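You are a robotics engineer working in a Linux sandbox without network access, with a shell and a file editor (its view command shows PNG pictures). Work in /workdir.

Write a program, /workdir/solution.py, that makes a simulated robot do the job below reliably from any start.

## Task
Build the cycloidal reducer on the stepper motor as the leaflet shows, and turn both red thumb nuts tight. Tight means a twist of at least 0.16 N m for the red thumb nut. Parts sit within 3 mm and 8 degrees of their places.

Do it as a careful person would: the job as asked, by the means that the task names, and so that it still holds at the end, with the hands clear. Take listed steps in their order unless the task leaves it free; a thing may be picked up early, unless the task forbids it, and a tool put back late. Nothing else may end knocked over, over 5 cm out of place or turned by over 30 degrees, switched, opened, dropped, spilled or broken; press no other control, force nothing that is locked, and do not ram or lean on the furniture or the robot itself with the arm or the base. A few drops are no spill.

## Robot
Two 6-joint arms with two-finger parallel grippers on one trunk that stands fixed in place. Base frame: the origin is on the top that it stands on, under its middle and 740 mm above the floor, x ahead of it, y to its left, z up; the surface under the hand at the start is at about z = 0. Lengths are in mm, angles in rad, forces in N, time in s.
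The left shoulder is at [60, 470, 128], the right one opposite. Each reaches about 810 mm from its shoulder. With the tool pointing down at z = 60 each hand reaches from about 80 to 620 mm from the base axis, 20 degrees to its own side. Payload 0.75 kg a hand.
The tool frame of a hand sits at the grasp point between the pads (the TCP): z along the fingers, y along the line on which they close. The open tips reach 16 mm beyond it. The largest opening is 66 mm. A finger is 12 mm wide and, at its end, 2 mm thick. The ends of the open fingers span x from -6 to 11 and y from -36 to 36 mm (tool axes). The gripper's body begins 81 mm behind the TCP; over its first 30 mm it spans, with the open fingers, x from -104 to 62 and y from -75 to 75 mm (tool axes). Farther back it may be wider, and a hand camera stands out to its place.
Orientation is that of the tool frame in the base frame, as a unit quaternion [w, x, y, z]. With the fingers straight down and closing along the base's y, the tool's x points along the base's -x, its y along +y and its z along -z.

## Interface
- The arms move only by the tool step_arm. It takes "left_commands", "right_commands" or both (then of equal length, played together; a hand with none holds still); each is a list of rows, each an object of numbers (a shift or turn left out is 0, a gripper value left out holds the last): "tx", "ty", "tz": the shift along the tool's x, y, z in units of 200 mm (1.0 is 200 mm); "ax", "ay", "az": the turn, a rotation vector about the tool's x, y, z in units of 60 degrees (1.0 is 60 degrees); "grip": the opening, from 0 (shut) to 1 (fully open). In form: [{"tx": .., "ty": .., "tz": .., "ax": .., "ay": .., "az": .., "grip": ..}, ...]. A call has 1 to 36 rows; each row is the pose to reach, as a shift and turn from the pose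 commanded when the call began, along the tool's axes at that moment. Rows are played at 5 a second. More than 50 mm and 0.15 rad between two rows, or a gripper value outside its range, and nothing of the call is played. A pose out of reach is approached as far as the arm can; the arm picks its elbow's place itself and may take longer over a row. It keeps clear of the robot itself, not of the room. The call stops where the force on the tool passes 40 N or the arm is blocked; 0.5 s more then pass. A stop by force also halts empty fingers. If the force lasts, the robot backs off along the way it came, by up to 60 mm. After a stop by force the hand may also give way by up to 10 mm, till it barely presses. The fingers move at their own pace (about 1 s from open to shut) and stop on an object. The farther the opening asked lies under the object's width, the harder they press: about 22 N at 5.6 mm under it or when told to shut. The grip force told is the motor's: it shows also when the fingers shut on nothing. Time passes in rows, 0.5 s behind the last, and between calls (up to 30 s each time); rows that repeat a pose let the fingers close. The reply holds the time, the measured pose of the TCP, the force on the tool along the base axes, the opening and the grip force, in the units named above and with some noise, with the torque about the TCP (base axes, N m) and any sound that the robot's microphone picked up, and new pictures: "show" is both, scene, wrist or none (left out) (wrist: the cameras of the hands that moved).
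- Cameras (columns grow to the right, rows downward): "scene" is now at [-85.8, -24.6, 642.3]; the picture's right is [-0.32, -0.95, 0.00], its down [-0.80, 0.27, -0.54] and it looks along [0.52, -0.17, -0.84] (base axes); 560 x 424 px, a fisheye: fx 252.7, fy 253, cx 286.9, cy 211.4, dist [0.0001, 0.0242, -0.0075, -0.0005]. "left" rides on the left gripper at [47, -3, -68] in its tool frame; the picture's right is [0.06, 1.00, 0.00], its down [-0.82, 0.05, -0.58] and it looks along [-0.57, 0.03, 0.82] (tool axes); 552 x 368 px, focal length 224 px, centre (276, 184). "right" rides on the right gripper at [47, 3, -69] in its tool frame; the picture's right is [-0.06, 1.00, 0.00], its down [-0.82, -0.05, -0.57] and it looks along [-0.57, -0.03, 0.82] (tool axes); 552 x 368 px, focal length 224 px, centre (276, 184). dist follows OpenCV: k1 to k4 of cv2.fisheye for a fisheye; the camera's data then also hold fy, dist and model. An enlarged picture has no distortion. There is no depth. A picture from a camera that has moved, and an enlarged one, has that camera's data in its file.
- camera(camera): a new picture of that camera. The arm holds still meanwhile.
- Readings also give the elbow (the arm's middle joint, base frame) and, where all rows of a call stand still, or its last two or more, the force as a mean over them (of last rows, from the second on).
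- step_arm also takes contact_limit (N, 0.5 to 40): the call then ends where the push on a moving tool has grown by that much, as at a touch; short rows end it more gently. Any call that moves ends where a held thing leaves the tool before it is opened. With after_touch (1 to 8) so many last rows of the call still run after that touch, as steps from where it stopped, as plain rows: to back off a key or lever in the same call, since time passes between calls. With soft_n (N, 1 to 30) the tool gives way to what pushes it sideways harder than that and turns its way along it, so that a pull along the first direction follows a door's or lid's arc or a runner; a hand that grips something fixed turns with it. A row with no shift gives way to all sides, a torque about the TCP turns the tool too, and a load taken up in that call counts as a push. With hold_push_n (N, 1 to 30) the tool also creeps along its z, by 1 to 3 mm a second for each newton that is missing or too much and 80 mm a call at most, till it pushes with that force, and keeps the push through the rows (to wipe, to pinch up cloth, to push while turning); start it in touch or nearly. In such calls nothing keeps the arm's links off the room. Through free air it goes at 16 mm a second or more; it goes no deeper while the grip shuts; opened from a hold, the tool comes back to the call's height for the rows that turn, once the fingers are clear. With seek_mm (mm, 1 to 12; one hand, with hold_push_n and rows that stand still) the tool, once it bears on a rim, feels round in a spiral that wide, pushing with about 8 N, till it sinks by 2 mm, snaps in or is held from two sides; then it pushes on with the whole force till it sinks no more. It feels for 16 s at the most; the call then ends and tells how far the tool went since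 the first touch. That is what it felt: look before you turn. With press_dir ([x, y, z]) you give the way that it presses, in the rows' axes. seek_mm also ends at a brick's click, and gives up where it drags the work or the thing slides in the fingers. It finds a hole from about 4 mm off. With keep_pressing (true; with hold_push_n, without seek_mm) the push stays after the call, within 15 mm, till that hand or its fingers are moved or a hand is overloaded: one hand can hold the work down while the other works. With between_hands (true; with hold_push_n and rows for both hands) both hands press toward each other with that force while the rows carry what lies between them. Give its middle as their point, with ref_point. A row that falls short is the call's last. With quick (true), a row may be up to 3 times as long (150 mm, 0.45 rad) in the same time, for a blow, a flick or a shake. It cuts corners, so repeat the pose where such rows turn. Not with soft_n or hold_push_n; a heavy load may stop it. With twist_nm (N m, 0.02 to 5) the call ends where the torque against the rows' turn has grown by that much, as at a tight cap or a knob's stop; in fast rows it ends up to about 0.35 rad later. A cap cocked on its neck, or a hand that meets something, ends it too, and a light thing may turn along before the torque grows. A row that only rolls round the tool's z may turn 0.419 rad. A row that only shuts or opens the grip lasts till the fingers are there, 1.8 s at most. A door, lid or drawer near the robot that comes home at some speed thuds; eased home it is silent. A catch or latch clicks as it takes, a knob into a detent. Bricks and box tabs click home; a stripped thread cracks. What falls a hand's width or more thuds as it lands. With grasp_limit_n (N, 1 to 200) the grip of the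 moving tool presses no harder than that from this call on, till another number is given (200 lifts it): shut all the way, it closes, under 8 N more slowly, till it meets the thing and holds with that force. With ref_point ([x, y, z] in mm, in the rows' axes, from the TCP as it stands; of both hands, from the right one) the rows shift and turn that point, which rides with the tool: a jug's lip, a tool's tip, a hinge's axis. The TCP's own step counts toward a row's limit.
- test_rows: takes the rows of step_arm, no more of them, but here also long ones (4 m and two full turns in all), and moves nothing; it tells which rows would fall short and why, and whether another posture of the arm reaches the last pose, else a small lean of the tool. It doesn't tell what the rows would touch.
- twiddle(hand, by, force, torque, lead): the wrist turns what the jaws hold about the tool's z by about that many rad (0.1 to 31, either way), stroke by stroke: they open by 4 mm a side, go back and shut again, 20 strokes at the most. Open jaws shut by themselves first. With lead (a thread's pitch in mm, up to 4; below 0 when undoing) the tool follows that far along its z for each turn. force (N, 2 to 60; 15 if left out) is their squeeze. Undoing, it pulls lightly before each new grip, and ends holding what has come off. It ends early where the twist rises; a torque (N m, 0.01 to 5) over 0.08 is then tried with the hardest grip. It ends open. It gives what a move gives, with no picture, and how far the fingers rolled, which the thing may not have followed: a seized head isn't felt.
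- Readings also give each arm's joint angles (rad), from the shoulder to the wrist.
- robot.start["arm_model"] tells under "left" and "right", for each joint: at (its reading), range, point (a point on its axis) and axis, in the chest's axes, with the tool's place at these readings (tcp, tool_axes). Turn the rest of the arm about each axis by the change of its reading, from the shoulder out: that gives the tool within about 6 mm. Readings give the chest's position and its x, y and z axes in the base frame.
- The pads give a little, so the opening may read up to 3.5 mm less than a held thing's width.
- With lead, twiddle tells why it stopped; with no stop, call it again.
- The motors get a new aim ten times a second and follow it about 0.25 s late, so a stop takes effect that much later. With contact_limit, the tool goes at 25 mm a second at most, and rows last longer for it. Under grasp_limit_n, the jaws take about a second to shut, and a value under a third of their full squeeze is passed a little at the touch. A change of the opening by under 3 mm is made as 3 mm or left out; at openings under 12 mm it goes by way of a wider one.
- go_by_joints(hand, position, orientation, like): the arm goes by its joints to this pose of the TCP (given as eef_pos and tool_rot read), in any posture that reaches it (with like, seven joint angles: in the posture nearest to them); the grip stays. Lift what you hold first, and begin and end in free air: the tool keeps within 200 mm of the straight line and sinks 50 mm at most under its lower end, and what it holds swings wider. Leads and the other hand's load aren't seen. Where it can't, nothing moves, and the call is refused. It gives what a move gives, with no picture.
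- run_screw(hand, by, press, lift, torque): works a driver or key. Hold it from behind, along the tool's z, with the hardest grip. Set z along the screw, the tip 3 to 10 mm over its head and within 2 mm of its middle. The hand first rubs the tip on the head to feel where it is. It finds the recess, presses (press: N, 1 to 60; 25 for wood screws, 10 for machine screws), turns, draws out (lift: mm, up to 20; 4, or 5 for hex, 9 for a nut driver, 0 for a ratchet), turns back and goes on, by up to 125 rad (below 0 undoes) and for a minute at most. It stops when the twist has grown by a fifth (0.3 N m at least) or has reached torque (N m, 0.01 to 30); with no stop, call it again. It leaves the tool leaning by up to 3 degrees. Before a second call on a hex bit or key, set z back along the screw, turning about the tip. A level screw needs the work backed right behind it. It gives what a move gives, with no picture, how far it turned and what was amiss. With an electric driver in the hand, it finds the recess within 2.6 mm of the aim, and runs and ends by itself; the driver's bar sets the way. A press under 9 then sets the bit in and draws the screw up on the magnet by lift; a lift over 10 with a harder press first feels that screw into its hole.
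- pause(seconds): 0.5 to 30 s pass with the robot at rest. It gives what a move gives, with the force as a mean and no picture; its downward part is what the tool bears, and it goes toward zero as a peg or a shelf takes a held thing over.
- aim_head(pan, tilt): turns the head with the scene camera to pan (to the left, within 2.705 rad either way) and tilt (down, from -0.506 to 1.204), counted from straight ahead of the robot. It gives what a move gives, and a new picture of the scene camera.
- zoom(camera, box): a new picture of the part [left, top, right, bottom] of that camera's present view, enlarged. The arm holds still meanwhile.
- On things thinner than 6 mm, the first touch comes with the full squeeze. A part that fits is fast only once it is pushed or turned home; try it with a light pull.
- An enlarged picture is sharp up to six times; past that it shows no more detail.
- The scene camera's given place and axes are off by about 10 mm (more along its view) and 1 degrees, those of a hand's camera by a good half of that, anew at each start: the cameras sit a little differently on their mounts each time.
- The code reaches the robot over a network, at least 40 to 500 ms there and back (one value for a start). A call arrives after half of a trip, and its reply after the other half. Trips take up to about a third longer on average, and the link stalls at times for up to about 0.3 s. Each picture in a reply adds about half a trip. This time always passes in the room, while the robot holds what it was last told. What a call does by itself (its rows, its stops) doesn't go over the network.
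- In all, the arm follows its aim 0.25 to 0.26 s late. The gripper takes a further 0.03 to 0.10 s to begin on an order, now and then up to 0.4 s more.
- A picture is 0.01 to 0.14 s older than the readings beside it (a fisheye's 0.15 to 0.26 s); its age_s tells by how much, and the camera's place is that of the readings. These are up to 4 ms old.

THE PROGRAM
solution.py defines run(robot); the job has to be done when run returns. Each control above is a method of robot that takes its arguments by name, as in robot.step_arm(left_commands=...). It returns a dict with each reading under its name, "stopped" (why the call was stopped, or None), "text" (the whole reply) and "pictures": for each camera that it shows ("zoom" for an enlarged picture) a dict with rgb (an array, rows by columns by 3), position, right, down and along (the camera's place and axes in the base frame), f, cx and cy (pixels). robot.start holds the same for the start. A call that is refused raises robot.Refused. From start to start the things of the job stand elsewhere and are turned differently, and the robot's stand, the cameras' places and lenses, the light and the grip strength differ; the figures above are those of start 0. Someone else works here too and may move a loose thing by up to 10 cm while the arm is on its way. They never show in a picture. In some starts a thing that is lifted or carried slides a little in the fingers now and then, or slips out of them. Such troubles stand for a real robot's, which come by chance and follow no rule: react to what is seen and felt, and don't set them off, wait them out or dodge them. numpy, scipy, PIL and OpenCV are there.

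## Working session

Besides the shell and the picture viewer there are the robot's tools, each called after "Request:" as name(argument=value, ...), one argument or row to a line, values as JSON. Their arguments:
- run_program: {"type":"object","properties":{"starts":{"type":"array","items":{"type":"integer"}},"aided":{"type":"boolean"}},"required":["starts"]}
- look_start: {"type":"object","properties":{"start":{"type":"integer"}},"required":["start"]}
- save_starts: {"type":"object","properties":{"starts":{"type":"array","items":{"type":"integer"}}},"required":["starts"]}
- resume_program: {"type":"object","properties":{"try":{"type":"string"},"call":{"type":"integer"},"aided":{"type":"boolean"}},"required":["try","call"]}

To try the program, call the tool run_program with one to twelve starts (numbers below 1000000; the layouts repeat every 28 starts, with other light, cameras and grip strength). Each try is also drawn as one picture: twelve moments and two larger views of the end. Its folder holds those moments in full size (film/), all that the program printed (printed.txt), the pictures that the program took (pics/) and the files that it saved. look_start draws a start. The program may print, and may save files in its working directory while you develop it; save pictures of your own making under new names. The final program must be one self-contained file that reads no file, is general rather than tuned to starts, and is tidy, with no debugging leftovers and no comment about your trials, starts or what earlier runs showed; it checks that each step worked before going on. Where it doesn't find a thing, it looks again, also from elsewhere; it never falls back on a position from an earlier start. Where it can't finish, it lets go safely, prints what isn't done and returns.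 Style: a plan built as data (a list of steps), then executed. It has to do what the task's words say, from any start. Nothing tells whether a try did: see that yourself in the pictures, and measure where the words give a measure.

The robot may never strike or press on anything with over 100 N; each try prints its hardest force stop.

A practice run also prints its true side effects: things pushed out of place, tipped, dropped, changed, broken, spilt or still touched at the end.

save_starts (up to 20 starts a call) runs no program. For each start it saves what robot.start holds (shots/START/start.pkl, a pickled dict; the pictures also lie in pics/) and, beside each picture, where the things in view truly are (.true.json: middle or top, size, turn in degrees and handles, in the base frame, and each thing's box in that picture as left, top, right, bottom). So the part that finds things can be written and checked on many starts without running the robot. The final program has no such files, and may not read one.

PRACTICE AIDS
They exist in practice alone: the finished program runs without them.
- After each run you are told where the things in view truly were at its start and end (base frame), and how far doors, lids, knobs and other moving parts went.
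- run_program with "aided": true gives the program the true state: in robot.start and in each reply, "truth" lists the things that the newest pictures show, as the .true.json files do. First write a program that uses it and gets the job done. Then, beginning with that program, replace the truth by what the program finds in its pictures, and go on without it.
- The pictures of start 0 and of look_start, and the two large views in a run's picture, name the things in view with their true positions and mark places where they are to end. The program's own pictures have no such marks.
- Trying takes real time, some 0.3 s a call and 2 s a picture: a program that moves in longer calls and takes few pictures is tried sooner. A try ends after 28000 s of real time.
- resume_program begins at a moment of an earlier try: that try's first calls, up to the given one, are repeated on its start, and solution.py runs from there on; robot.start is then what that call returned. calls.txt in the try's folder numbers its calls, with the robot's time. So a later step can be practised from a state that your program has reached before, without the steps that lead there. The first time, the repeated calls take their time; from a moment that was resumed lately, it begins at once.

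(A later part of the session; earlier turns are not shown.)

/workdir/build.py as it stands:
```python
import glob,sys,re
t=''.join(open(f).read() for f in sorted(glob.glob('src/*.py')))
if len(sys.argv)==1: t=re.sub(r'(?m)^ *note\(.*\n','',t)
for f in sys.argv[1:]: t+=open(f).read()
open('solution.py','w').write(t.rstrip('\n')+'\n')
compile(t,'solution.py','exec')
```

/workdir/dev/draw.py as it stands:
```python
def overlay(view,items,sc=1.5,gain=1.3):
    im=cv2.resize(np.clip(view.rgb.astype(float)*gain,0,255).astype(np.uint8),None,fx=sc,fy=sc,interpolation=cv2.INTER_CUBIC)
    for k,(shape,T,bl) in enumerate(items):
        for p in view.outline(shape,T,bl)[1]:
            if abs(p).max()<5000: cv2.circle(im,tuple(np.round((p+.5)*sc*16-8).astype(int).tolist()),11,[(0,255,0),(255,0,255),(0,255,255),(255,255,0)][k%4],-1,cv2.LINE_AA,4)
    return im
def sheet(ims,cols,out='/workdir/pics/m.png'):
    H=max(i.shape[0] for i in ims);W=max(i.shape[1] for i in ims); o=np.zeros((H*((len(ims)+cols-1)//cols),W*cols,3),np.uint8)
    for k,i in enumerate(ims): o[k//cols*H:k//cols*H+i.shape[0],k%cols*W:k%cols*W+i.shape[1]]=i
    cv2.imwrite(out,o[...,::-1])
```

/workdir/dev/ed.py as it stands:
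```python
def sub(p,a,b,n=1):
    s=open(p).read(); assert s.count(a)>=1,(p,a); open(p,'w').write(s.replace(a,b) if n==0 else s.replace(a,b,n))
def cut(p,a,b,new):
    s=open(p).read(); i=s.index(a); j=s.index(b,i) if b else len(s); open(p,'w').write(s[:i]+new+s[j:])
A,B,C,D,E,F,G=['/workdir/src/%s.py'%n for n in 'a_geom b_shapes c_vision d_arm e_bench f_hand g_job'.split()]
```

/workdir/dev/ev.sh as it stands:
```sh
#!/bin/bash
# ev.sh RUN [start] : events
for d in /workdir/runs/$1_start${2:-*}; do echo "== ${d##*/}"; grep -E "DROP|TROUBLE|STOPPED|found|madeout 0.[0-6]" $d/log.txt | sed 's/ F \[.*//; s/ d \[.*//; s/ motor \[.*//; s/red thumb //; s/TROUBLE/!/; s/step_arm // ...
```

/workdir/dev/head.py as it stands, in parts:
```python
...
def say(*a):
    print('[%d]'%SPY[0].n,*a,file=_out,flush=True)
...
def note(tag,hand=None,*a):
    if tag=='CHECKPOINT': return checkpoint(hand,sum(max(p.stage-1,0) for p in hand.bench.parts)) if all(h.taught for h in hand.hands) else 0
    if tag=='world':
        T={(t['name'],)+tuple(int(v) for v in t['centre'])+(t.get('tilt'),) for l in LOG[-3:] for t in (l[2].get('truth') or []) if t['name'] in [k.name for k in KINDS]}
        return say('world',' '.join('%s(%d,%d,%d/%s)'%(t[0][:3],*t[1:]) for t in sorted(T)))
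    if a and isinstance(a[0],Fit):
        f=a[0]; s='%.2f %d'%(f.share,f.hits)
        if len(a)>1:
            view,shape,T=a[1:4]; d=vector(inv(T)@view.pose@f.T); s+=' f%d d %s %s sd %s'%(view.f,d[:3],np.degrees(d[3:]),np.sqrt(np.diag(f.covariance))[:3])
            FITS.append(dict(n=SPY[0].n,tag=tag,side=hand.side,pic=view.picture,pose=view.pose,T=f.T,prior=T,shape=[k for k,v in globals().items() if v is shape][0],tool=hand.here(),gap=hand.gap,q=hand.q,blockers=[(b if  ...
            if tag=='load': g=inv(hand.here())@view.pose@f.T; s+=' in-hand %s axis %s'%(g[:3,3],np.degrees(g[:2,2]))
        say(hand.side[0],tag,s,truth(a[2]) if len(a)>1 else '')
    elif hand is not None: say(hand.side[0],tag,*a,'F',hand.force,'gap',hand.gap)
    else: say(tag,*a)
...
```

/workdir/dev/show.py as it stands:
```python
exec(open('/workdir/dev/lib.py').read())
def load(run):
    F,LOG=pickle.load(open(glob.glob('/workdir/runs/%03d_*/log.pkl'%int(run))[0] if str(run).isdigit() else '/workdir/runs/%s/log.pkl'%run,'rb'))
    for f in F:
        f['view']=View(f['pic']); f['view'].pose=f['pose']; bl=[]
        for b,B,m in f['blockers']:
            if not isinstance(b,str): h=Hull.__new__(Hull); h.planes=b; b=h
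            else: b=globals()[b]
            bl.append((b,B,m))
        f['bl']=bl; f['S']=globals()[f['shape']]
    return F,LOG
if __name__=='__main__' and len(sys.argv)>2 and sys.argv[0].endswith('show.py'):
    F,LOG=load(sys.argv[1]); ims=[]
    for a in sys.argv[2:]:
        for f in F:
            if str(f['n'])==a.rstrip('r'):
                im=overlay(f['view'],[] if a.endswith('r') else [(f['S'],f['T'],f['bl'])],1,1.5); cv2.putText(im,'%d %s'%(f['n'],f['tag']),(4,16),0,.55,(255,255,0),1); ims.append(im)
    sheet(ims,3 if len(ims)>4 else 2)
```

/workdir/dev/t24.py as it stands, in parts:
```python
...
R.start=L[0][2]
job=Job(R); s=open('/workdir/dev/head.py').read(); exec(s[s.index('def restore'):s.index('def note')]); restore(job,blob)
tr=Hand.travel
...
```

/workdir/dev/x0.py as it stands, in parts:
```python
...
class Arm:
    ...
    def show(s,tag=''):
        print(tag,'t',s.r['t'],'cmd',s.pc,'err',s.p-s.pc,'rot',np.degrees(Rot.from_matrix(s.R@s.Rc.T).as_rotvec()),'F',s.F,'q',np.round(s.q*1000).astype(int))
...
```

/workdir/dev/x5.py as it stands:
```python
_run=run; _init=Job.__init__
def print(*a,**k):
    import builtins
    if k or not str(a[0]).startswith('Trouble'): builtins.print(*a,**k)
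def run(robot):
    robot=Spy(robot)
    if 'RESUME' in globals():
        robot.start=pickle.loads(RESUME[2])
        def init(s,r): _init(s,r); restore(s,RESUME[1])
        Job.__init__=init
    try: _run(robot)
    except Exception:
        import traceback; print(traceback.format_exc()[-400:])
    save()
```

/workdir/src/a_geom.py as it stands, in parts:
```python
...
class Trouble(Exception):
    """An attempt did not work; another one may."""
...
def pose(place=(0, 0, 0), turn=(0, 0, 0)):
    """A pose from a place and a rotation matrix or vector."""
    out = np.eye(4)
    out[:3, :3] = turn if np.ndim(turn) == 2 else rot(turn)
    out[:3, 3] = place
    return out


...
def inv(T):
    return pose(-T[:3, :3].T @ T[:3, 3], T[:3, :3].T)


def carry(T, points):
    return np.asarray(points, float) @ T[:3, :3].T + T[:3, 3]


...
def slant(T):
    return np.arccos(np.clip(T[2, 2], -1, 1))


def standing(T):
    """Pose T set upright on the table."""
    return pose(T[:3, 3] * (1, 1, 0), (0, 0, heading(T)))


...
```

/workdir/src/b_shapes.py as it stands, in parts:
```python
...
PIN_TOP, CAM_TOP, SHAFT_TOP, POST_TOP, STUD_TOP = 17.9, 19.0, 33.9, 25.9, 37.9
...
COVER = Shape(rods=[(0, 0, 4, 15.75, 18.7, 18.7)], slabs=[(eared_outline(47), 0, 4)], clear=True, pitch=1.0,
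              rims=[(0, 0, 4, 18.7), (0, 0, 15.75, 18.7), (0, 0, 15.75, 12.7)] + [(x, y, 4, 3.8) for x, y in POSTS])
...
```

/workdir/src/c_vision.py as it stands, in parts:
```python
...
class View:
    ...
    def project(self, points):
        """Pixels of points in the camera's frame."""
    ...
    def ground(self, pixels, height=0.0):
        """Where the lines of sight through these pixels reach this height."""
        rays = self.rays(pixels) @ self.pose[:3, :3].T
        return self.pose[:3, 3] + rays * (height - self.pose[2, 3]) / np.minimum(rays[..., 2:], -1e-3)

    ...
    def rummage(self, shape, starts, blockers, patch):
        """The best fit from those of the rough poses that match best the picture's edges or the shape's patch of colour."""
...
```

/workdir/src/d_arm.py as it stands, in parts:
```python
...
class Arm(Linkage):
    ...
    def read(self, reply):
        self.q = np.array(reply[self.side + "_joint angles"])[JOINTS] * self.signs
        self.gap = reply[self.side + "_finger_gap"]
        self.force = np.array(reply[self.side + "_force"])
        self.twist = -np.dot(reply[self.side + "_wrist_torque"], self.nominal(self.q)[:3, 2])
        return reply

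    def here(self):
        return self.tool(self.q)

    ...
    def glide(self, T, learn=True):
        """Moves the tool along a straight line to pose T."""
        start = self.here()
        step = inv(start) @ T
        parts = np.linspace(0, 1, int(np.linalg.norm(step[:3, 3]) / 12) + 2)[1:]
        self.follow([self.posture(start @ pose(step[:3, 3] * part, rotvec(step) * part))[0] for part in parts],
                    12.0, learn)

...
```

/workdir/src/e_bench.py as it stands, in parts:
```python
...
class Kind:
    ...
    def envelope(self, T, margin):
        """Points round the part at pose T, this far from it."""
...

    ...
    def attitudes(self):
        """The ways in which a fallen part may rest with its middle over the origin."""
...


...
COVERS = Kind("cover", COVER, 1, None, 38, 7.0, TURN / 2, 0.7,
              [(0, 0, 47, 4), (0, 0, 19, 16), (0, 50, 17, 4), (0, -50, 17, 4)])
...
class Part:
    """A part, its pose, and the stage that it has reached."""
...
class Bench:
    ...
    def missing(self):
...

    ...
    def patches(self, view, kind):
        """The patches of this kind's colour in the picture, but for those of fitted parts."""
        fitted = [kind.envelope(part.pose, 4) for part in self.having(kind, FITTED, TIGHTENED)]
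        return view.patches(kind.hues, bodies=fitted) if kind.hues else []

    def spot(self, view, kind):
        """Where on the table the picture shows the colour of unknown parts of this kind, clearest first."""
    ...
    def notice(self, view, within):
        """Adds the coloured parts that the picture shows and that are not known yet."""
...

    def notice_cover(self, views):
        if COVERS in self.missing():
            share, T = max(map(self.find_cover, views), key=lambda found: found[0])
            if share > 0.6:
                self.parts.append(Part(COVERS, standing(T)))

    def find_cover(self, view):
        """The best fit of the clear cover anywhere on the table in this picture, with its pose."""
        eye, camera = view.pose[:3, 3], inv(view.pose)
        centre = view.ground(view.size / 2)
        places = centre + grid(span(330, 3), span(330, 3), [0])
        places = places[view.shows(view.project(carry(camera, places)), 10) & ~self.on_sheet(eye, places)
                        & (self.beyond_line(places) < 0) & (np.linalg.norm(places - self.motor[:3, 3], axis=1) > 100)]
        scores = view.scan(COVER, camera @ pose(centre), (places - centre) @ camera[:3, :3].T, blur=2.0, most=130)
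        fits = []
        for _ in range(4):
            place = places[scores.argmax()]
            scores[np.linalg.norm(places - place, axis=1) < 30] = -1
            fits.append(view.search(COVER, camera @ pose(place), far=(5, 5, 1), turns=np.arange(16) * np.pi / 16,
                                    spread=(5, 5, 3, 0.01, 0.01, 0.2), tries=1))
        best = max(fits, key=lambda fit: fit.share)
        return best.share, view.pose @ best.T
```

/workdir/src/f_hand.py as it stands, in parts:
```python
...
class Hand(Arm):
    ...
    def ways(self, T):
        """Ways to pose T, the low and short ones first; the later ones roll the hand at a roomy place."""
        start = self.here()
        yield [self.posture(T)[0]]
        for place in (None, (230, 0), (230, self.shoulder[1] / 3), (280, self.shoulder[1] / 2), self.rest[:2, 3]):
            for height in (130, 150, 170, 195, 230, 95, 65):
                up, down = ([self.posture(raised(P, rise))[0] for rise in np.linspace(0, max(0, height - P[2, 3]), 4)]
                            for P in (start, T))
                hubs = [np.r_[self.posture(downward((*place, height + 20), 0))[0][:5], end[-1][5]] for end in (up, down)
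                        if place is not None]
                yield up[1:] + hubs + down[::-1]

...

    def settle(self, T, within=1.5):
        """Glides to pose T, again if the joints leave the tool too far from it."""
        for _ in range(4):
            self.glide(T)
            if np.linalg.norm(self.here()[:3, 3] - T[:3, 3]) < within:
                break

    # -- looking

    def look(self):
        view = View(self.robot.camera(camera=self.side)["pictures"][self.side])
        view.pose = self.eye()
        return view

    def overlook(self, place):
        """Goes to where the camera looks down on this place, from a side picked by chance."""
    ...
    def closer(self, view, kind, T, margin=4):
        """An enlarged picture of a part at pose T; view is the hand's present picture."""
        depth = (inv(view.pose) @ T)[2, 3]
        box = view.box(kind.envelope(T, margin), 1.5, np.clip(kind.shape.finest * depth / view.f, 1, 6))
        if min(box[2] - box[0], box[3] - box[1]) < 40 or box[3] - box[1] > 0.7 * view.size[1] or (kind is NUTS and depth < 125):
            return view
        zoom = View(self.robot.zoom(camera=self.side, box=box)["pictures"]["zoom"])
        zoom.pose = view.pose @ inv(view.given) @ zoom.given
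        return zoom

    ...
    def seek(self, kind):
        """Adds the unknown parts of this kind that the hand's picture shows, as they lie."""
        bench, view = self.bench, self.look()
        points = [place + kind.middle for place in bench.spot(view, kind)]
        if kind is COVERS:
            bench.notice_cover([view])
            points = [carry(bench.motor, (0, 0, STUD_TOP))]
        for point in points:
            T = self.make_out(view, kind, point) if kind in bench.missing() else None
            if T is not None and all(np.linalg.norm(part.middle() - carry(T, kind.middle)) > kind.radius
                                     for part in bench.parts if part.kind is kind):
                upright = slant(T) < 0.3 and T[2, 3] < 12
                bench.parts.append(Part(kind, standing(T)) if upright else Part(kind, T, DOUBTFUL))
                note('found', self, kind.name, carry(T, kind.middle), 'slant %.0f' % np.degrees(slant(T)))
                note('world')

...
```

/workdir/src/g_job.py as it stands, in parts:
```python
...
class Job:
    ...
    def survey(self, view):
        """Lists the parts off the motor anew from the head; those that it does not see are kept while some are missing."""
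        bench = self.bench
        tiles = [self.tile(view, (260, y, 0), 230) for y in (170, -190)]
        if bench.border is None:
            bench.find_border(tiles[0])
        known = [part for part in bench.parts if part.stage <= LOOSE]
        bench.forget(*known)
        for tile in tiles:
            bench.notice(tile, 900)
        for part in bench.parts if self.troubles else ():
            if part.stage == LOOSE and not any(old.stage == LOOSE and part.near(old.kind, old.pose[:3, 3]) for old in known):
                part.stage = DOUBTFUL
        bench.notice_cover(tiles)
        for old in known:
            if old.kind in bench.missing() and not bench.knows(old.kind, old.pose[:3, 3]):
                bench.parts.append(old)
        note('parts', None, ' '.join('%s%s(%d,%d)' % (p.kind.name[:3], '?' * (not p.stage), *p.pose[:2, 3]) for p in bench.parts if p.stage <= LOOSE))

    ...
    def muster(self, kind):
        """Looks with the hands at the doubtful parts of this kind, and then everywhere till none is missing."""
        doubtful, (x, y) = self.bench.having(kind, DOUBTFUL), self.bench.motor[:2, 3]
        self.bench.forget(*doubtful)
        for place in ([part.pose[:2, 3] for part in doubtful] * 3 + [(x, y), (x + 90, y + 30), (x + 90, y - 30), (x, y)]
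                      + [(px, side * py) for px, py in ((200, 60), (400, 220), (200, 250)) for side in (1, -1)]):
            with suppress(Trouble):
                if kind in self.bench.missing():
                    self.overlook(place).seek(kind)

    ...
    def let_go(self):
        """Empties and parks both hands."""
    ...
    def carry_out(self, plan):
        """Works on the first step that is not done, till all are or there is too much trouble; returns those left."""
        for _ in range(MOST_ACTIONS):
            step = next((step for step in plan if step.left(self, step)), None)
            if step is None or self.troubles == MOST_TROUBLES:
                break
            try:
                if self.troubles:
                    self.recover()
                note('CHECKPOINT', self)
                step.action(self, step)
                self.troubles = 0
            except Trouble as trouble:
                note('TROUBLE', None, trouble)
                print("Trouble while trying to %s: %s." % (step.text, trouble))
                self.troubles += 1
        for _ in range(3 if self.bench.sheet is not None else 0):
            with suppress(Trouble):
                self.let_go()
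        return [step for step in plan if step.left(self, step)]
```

View /workdir/pics/m.png

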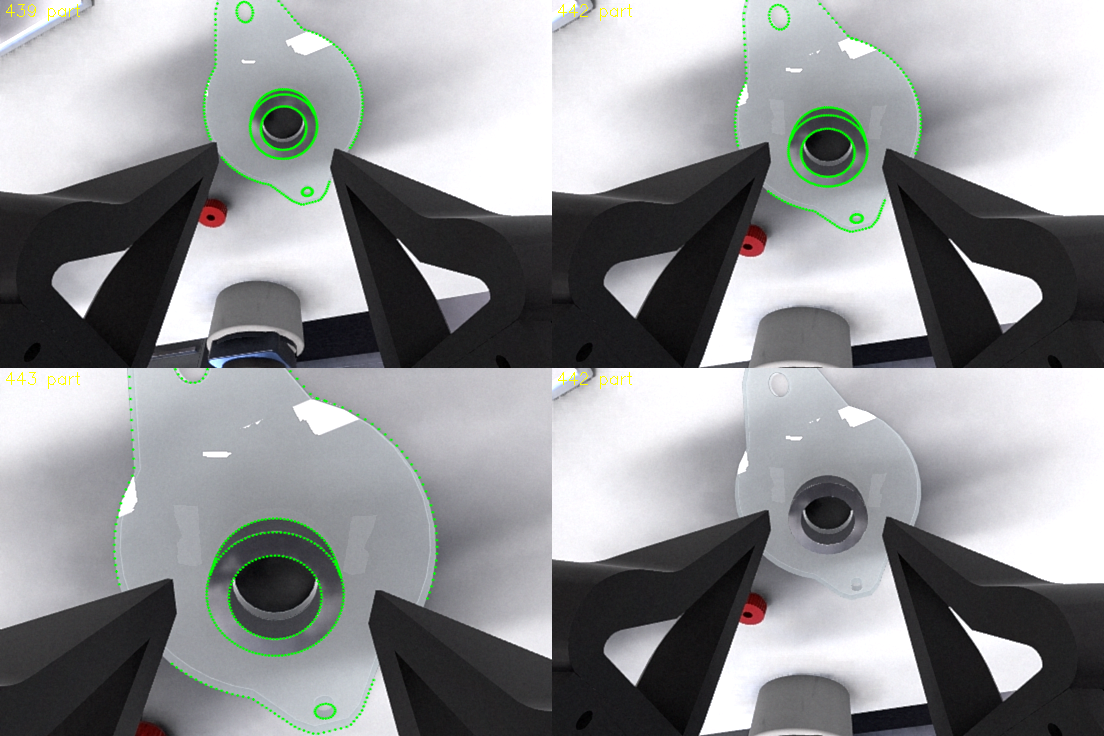

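```bash
cd /workdir; cat > /tmp/e.py <<'EOF'
exec(open('/workdir/dev/ed.py').read())
cut(F,'    def settle(self','    # -- looking','''    def settle(self, T, within=1.5):
        """Glides to pose T, again and less fussily while the joints leave the tool too far from it."""
        for slack in (1, 1, 1.2, 1.4, 1.6, 1.8, 2, 2.2, 2.4):
            self.glide(T)
            note('settle', self, slack, within, (inv(T) @ self.here())[:3, 3])
            if np.linalg.norm(self.here()[:3, 3] - T[:3, 3]) < within * slack:
                return
        raise Trouble("the %s hand does not settle" % self.side)

''')
cut(F,'        depth = (inv(view.pose) @ T)[2, 3]\n','            return view\n        zoom','''        most = np.clip(kind.shape.finest * (inv(view.pose) @ T)[2, 3] / view.f, 1, 6)
        box = view.box(kind.envelope(T, margin), 1.5, most)
        if most < 1.7 or min(box[2] - box[0], box[3] - box[1]) < 40 or box[3] - box[1] > 0.7 * view.size[1]:
''')
cut(F,'        points = [place + kind.middle for place in bench.spot(view, kind)]','        for point in points:','''        points = [place + kind.middle for place in bench.spot(view, kind)]
        if kind is COVERS:
            points = [carry(bench.find_cover(view)[1], kind.middle), carry(bench.motor, (0, 0, STUD_TOP))]
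''')
sub(F,"upright = slant(T) < 0.3 and T[2, 3] < 12","upright = slant(T) * kind.radius < 3 and T[2, 3] < 12")
sub(F,"(280, self.shoulder[1] / 2), self.rest[:2, 3]):","(280, self.shoulder[1] / 2), self.rest[:2, 3],\n                      self.shoulder[:2] * (1, 0.5)):")
cut(E,'    def notice_cover(self','    def find_cover','')
sub(G,"""            bench.notice(tile, 900)
""","""            bench.notice(tile, 900)
        if COVERS in bench.missing():
            share, T = max(map(bench.find_cover, tiles), key=lambda found: found[0])
            bench.parts += [Part(COVERS, standing(T))] * (share > 0.6)
""")
sub(G,"        bench.notice_cover(tiles)\n","")
sub(G,"""            except Trouble as trouble:
                note('TROUBLE', None, trouble)
""","""            except Exception as trouble:
                note('TROUBLE', None, trouble)
""")
sub(G,"""            with suppress(Trouble):
                self.let_go()""","""            with suppress(Exception):
                self.let_go()""")
sub('/workdir/dev/head.py',"    if tag=='world':","    if tag=='TROUBLE' and not isinstance(a[0],Trouble):\n        import traceback; say('CRASH',traceback.format_exc()); print('CRASH',traceback.format_exc()[-300:])\n    if tag=='world':")
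EOF
python3 /tmp/e.py; sed -i 's/\* (share > 0.6)/if share > 0.6 else []/' src/g_job.py; grep -n "share > 0.6 else" src/g_job.py; cat > dev/t37.py <<'EOF'
exec(open('/workdir/dev/show.py').read().split("if __name__")[0])
# rummage for the tilted cover on logged hand pictures
F,LOG=load('036_start59'); ims=[]
for f in F:
    if f['shape']=='COVER' and f['n'] in (406,414,421,428,436,443,467):
        v=f['view']; kind=COVERS; t=time.time(); px=v.project(carry(inv(v.pose)@f['prior'],kind.middle))
        starts=[inv(v.pose)@pose((*v.ground(px,carry(T,kind.middle)[2])[:2],0))@T for T in kind.attitudes()]
        g=v.rummage(COVER,starts,f['bl'],None); T=v.pose@g.T
        print(f['n'],len(starts),'%.2f %d'%(g.share,g.hits),T[:3,3],np.degrees(slant(T)),'%.1fs'%(time.time()-t))
        ims.append(overlay(v,[(COVER,g.T,f['bl'])],1,1.3))
sheet(ims,3)
EOF
python3 dev/t37.py
```

```text
73:            bench.parts += [Part(COVERS, standing(T))] if share > 0.6 else []
406 456 0.92 373 [319.33 -55.32   5.25] 8.037351968976143 1.7s
414 456 0.94 381 [319.29 -55.14   5.81] 8.075815247749249 1.4s
421 456 0.92 367 [319.81 -55.66   5.2 ] 6.789940640142276 1.4s
428 456 0.93 374 [320.   -55.2    5.88] 6.785476155790206 1.4s
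436 456 0.92 366 [320.42 -55.24   6.02] 6.778170491400805 1.4s
443 456 0.90 368 [319.73 -54.72   5.88] 7.38838808660186 1.4s
467 456 0.89 380 [150.29 -89.8    1.2 ] 0.36927106709181495 1.5s
```

View /workdir/pics/m.png

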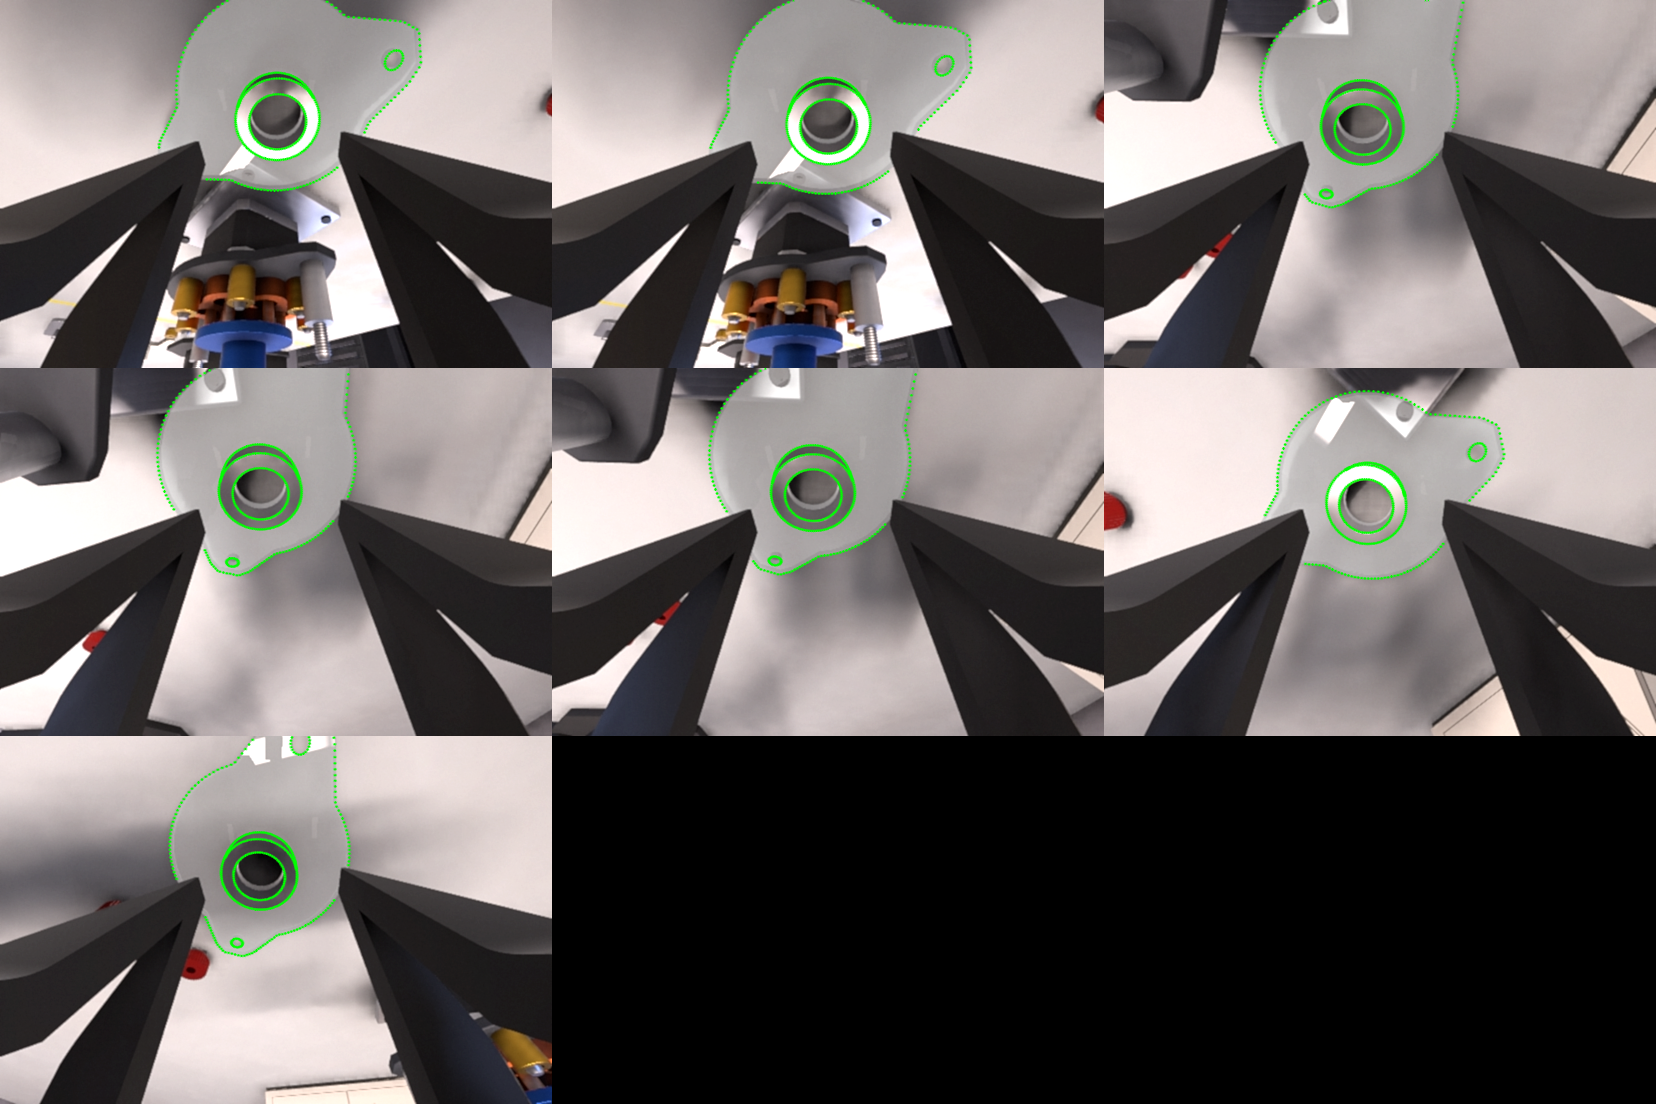

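```bash
cd /workdir; python3 - <<'EOF'
exec(open('/workdir/dev/ed.py').read())
sub(G,"            bench.parts += [Part(COVERS, standing(T))] if share > 0.6 else []\n","            if share > 0.6:\n                bench.parts.append(Part(COVERS, standing(T)))\n")
EOF
python3 dev/sim.py 400 3; python3 build.py dev/head.py dev/x5.py
```

```text
400 ok7; 401 ok3; 402 ok7; 
```

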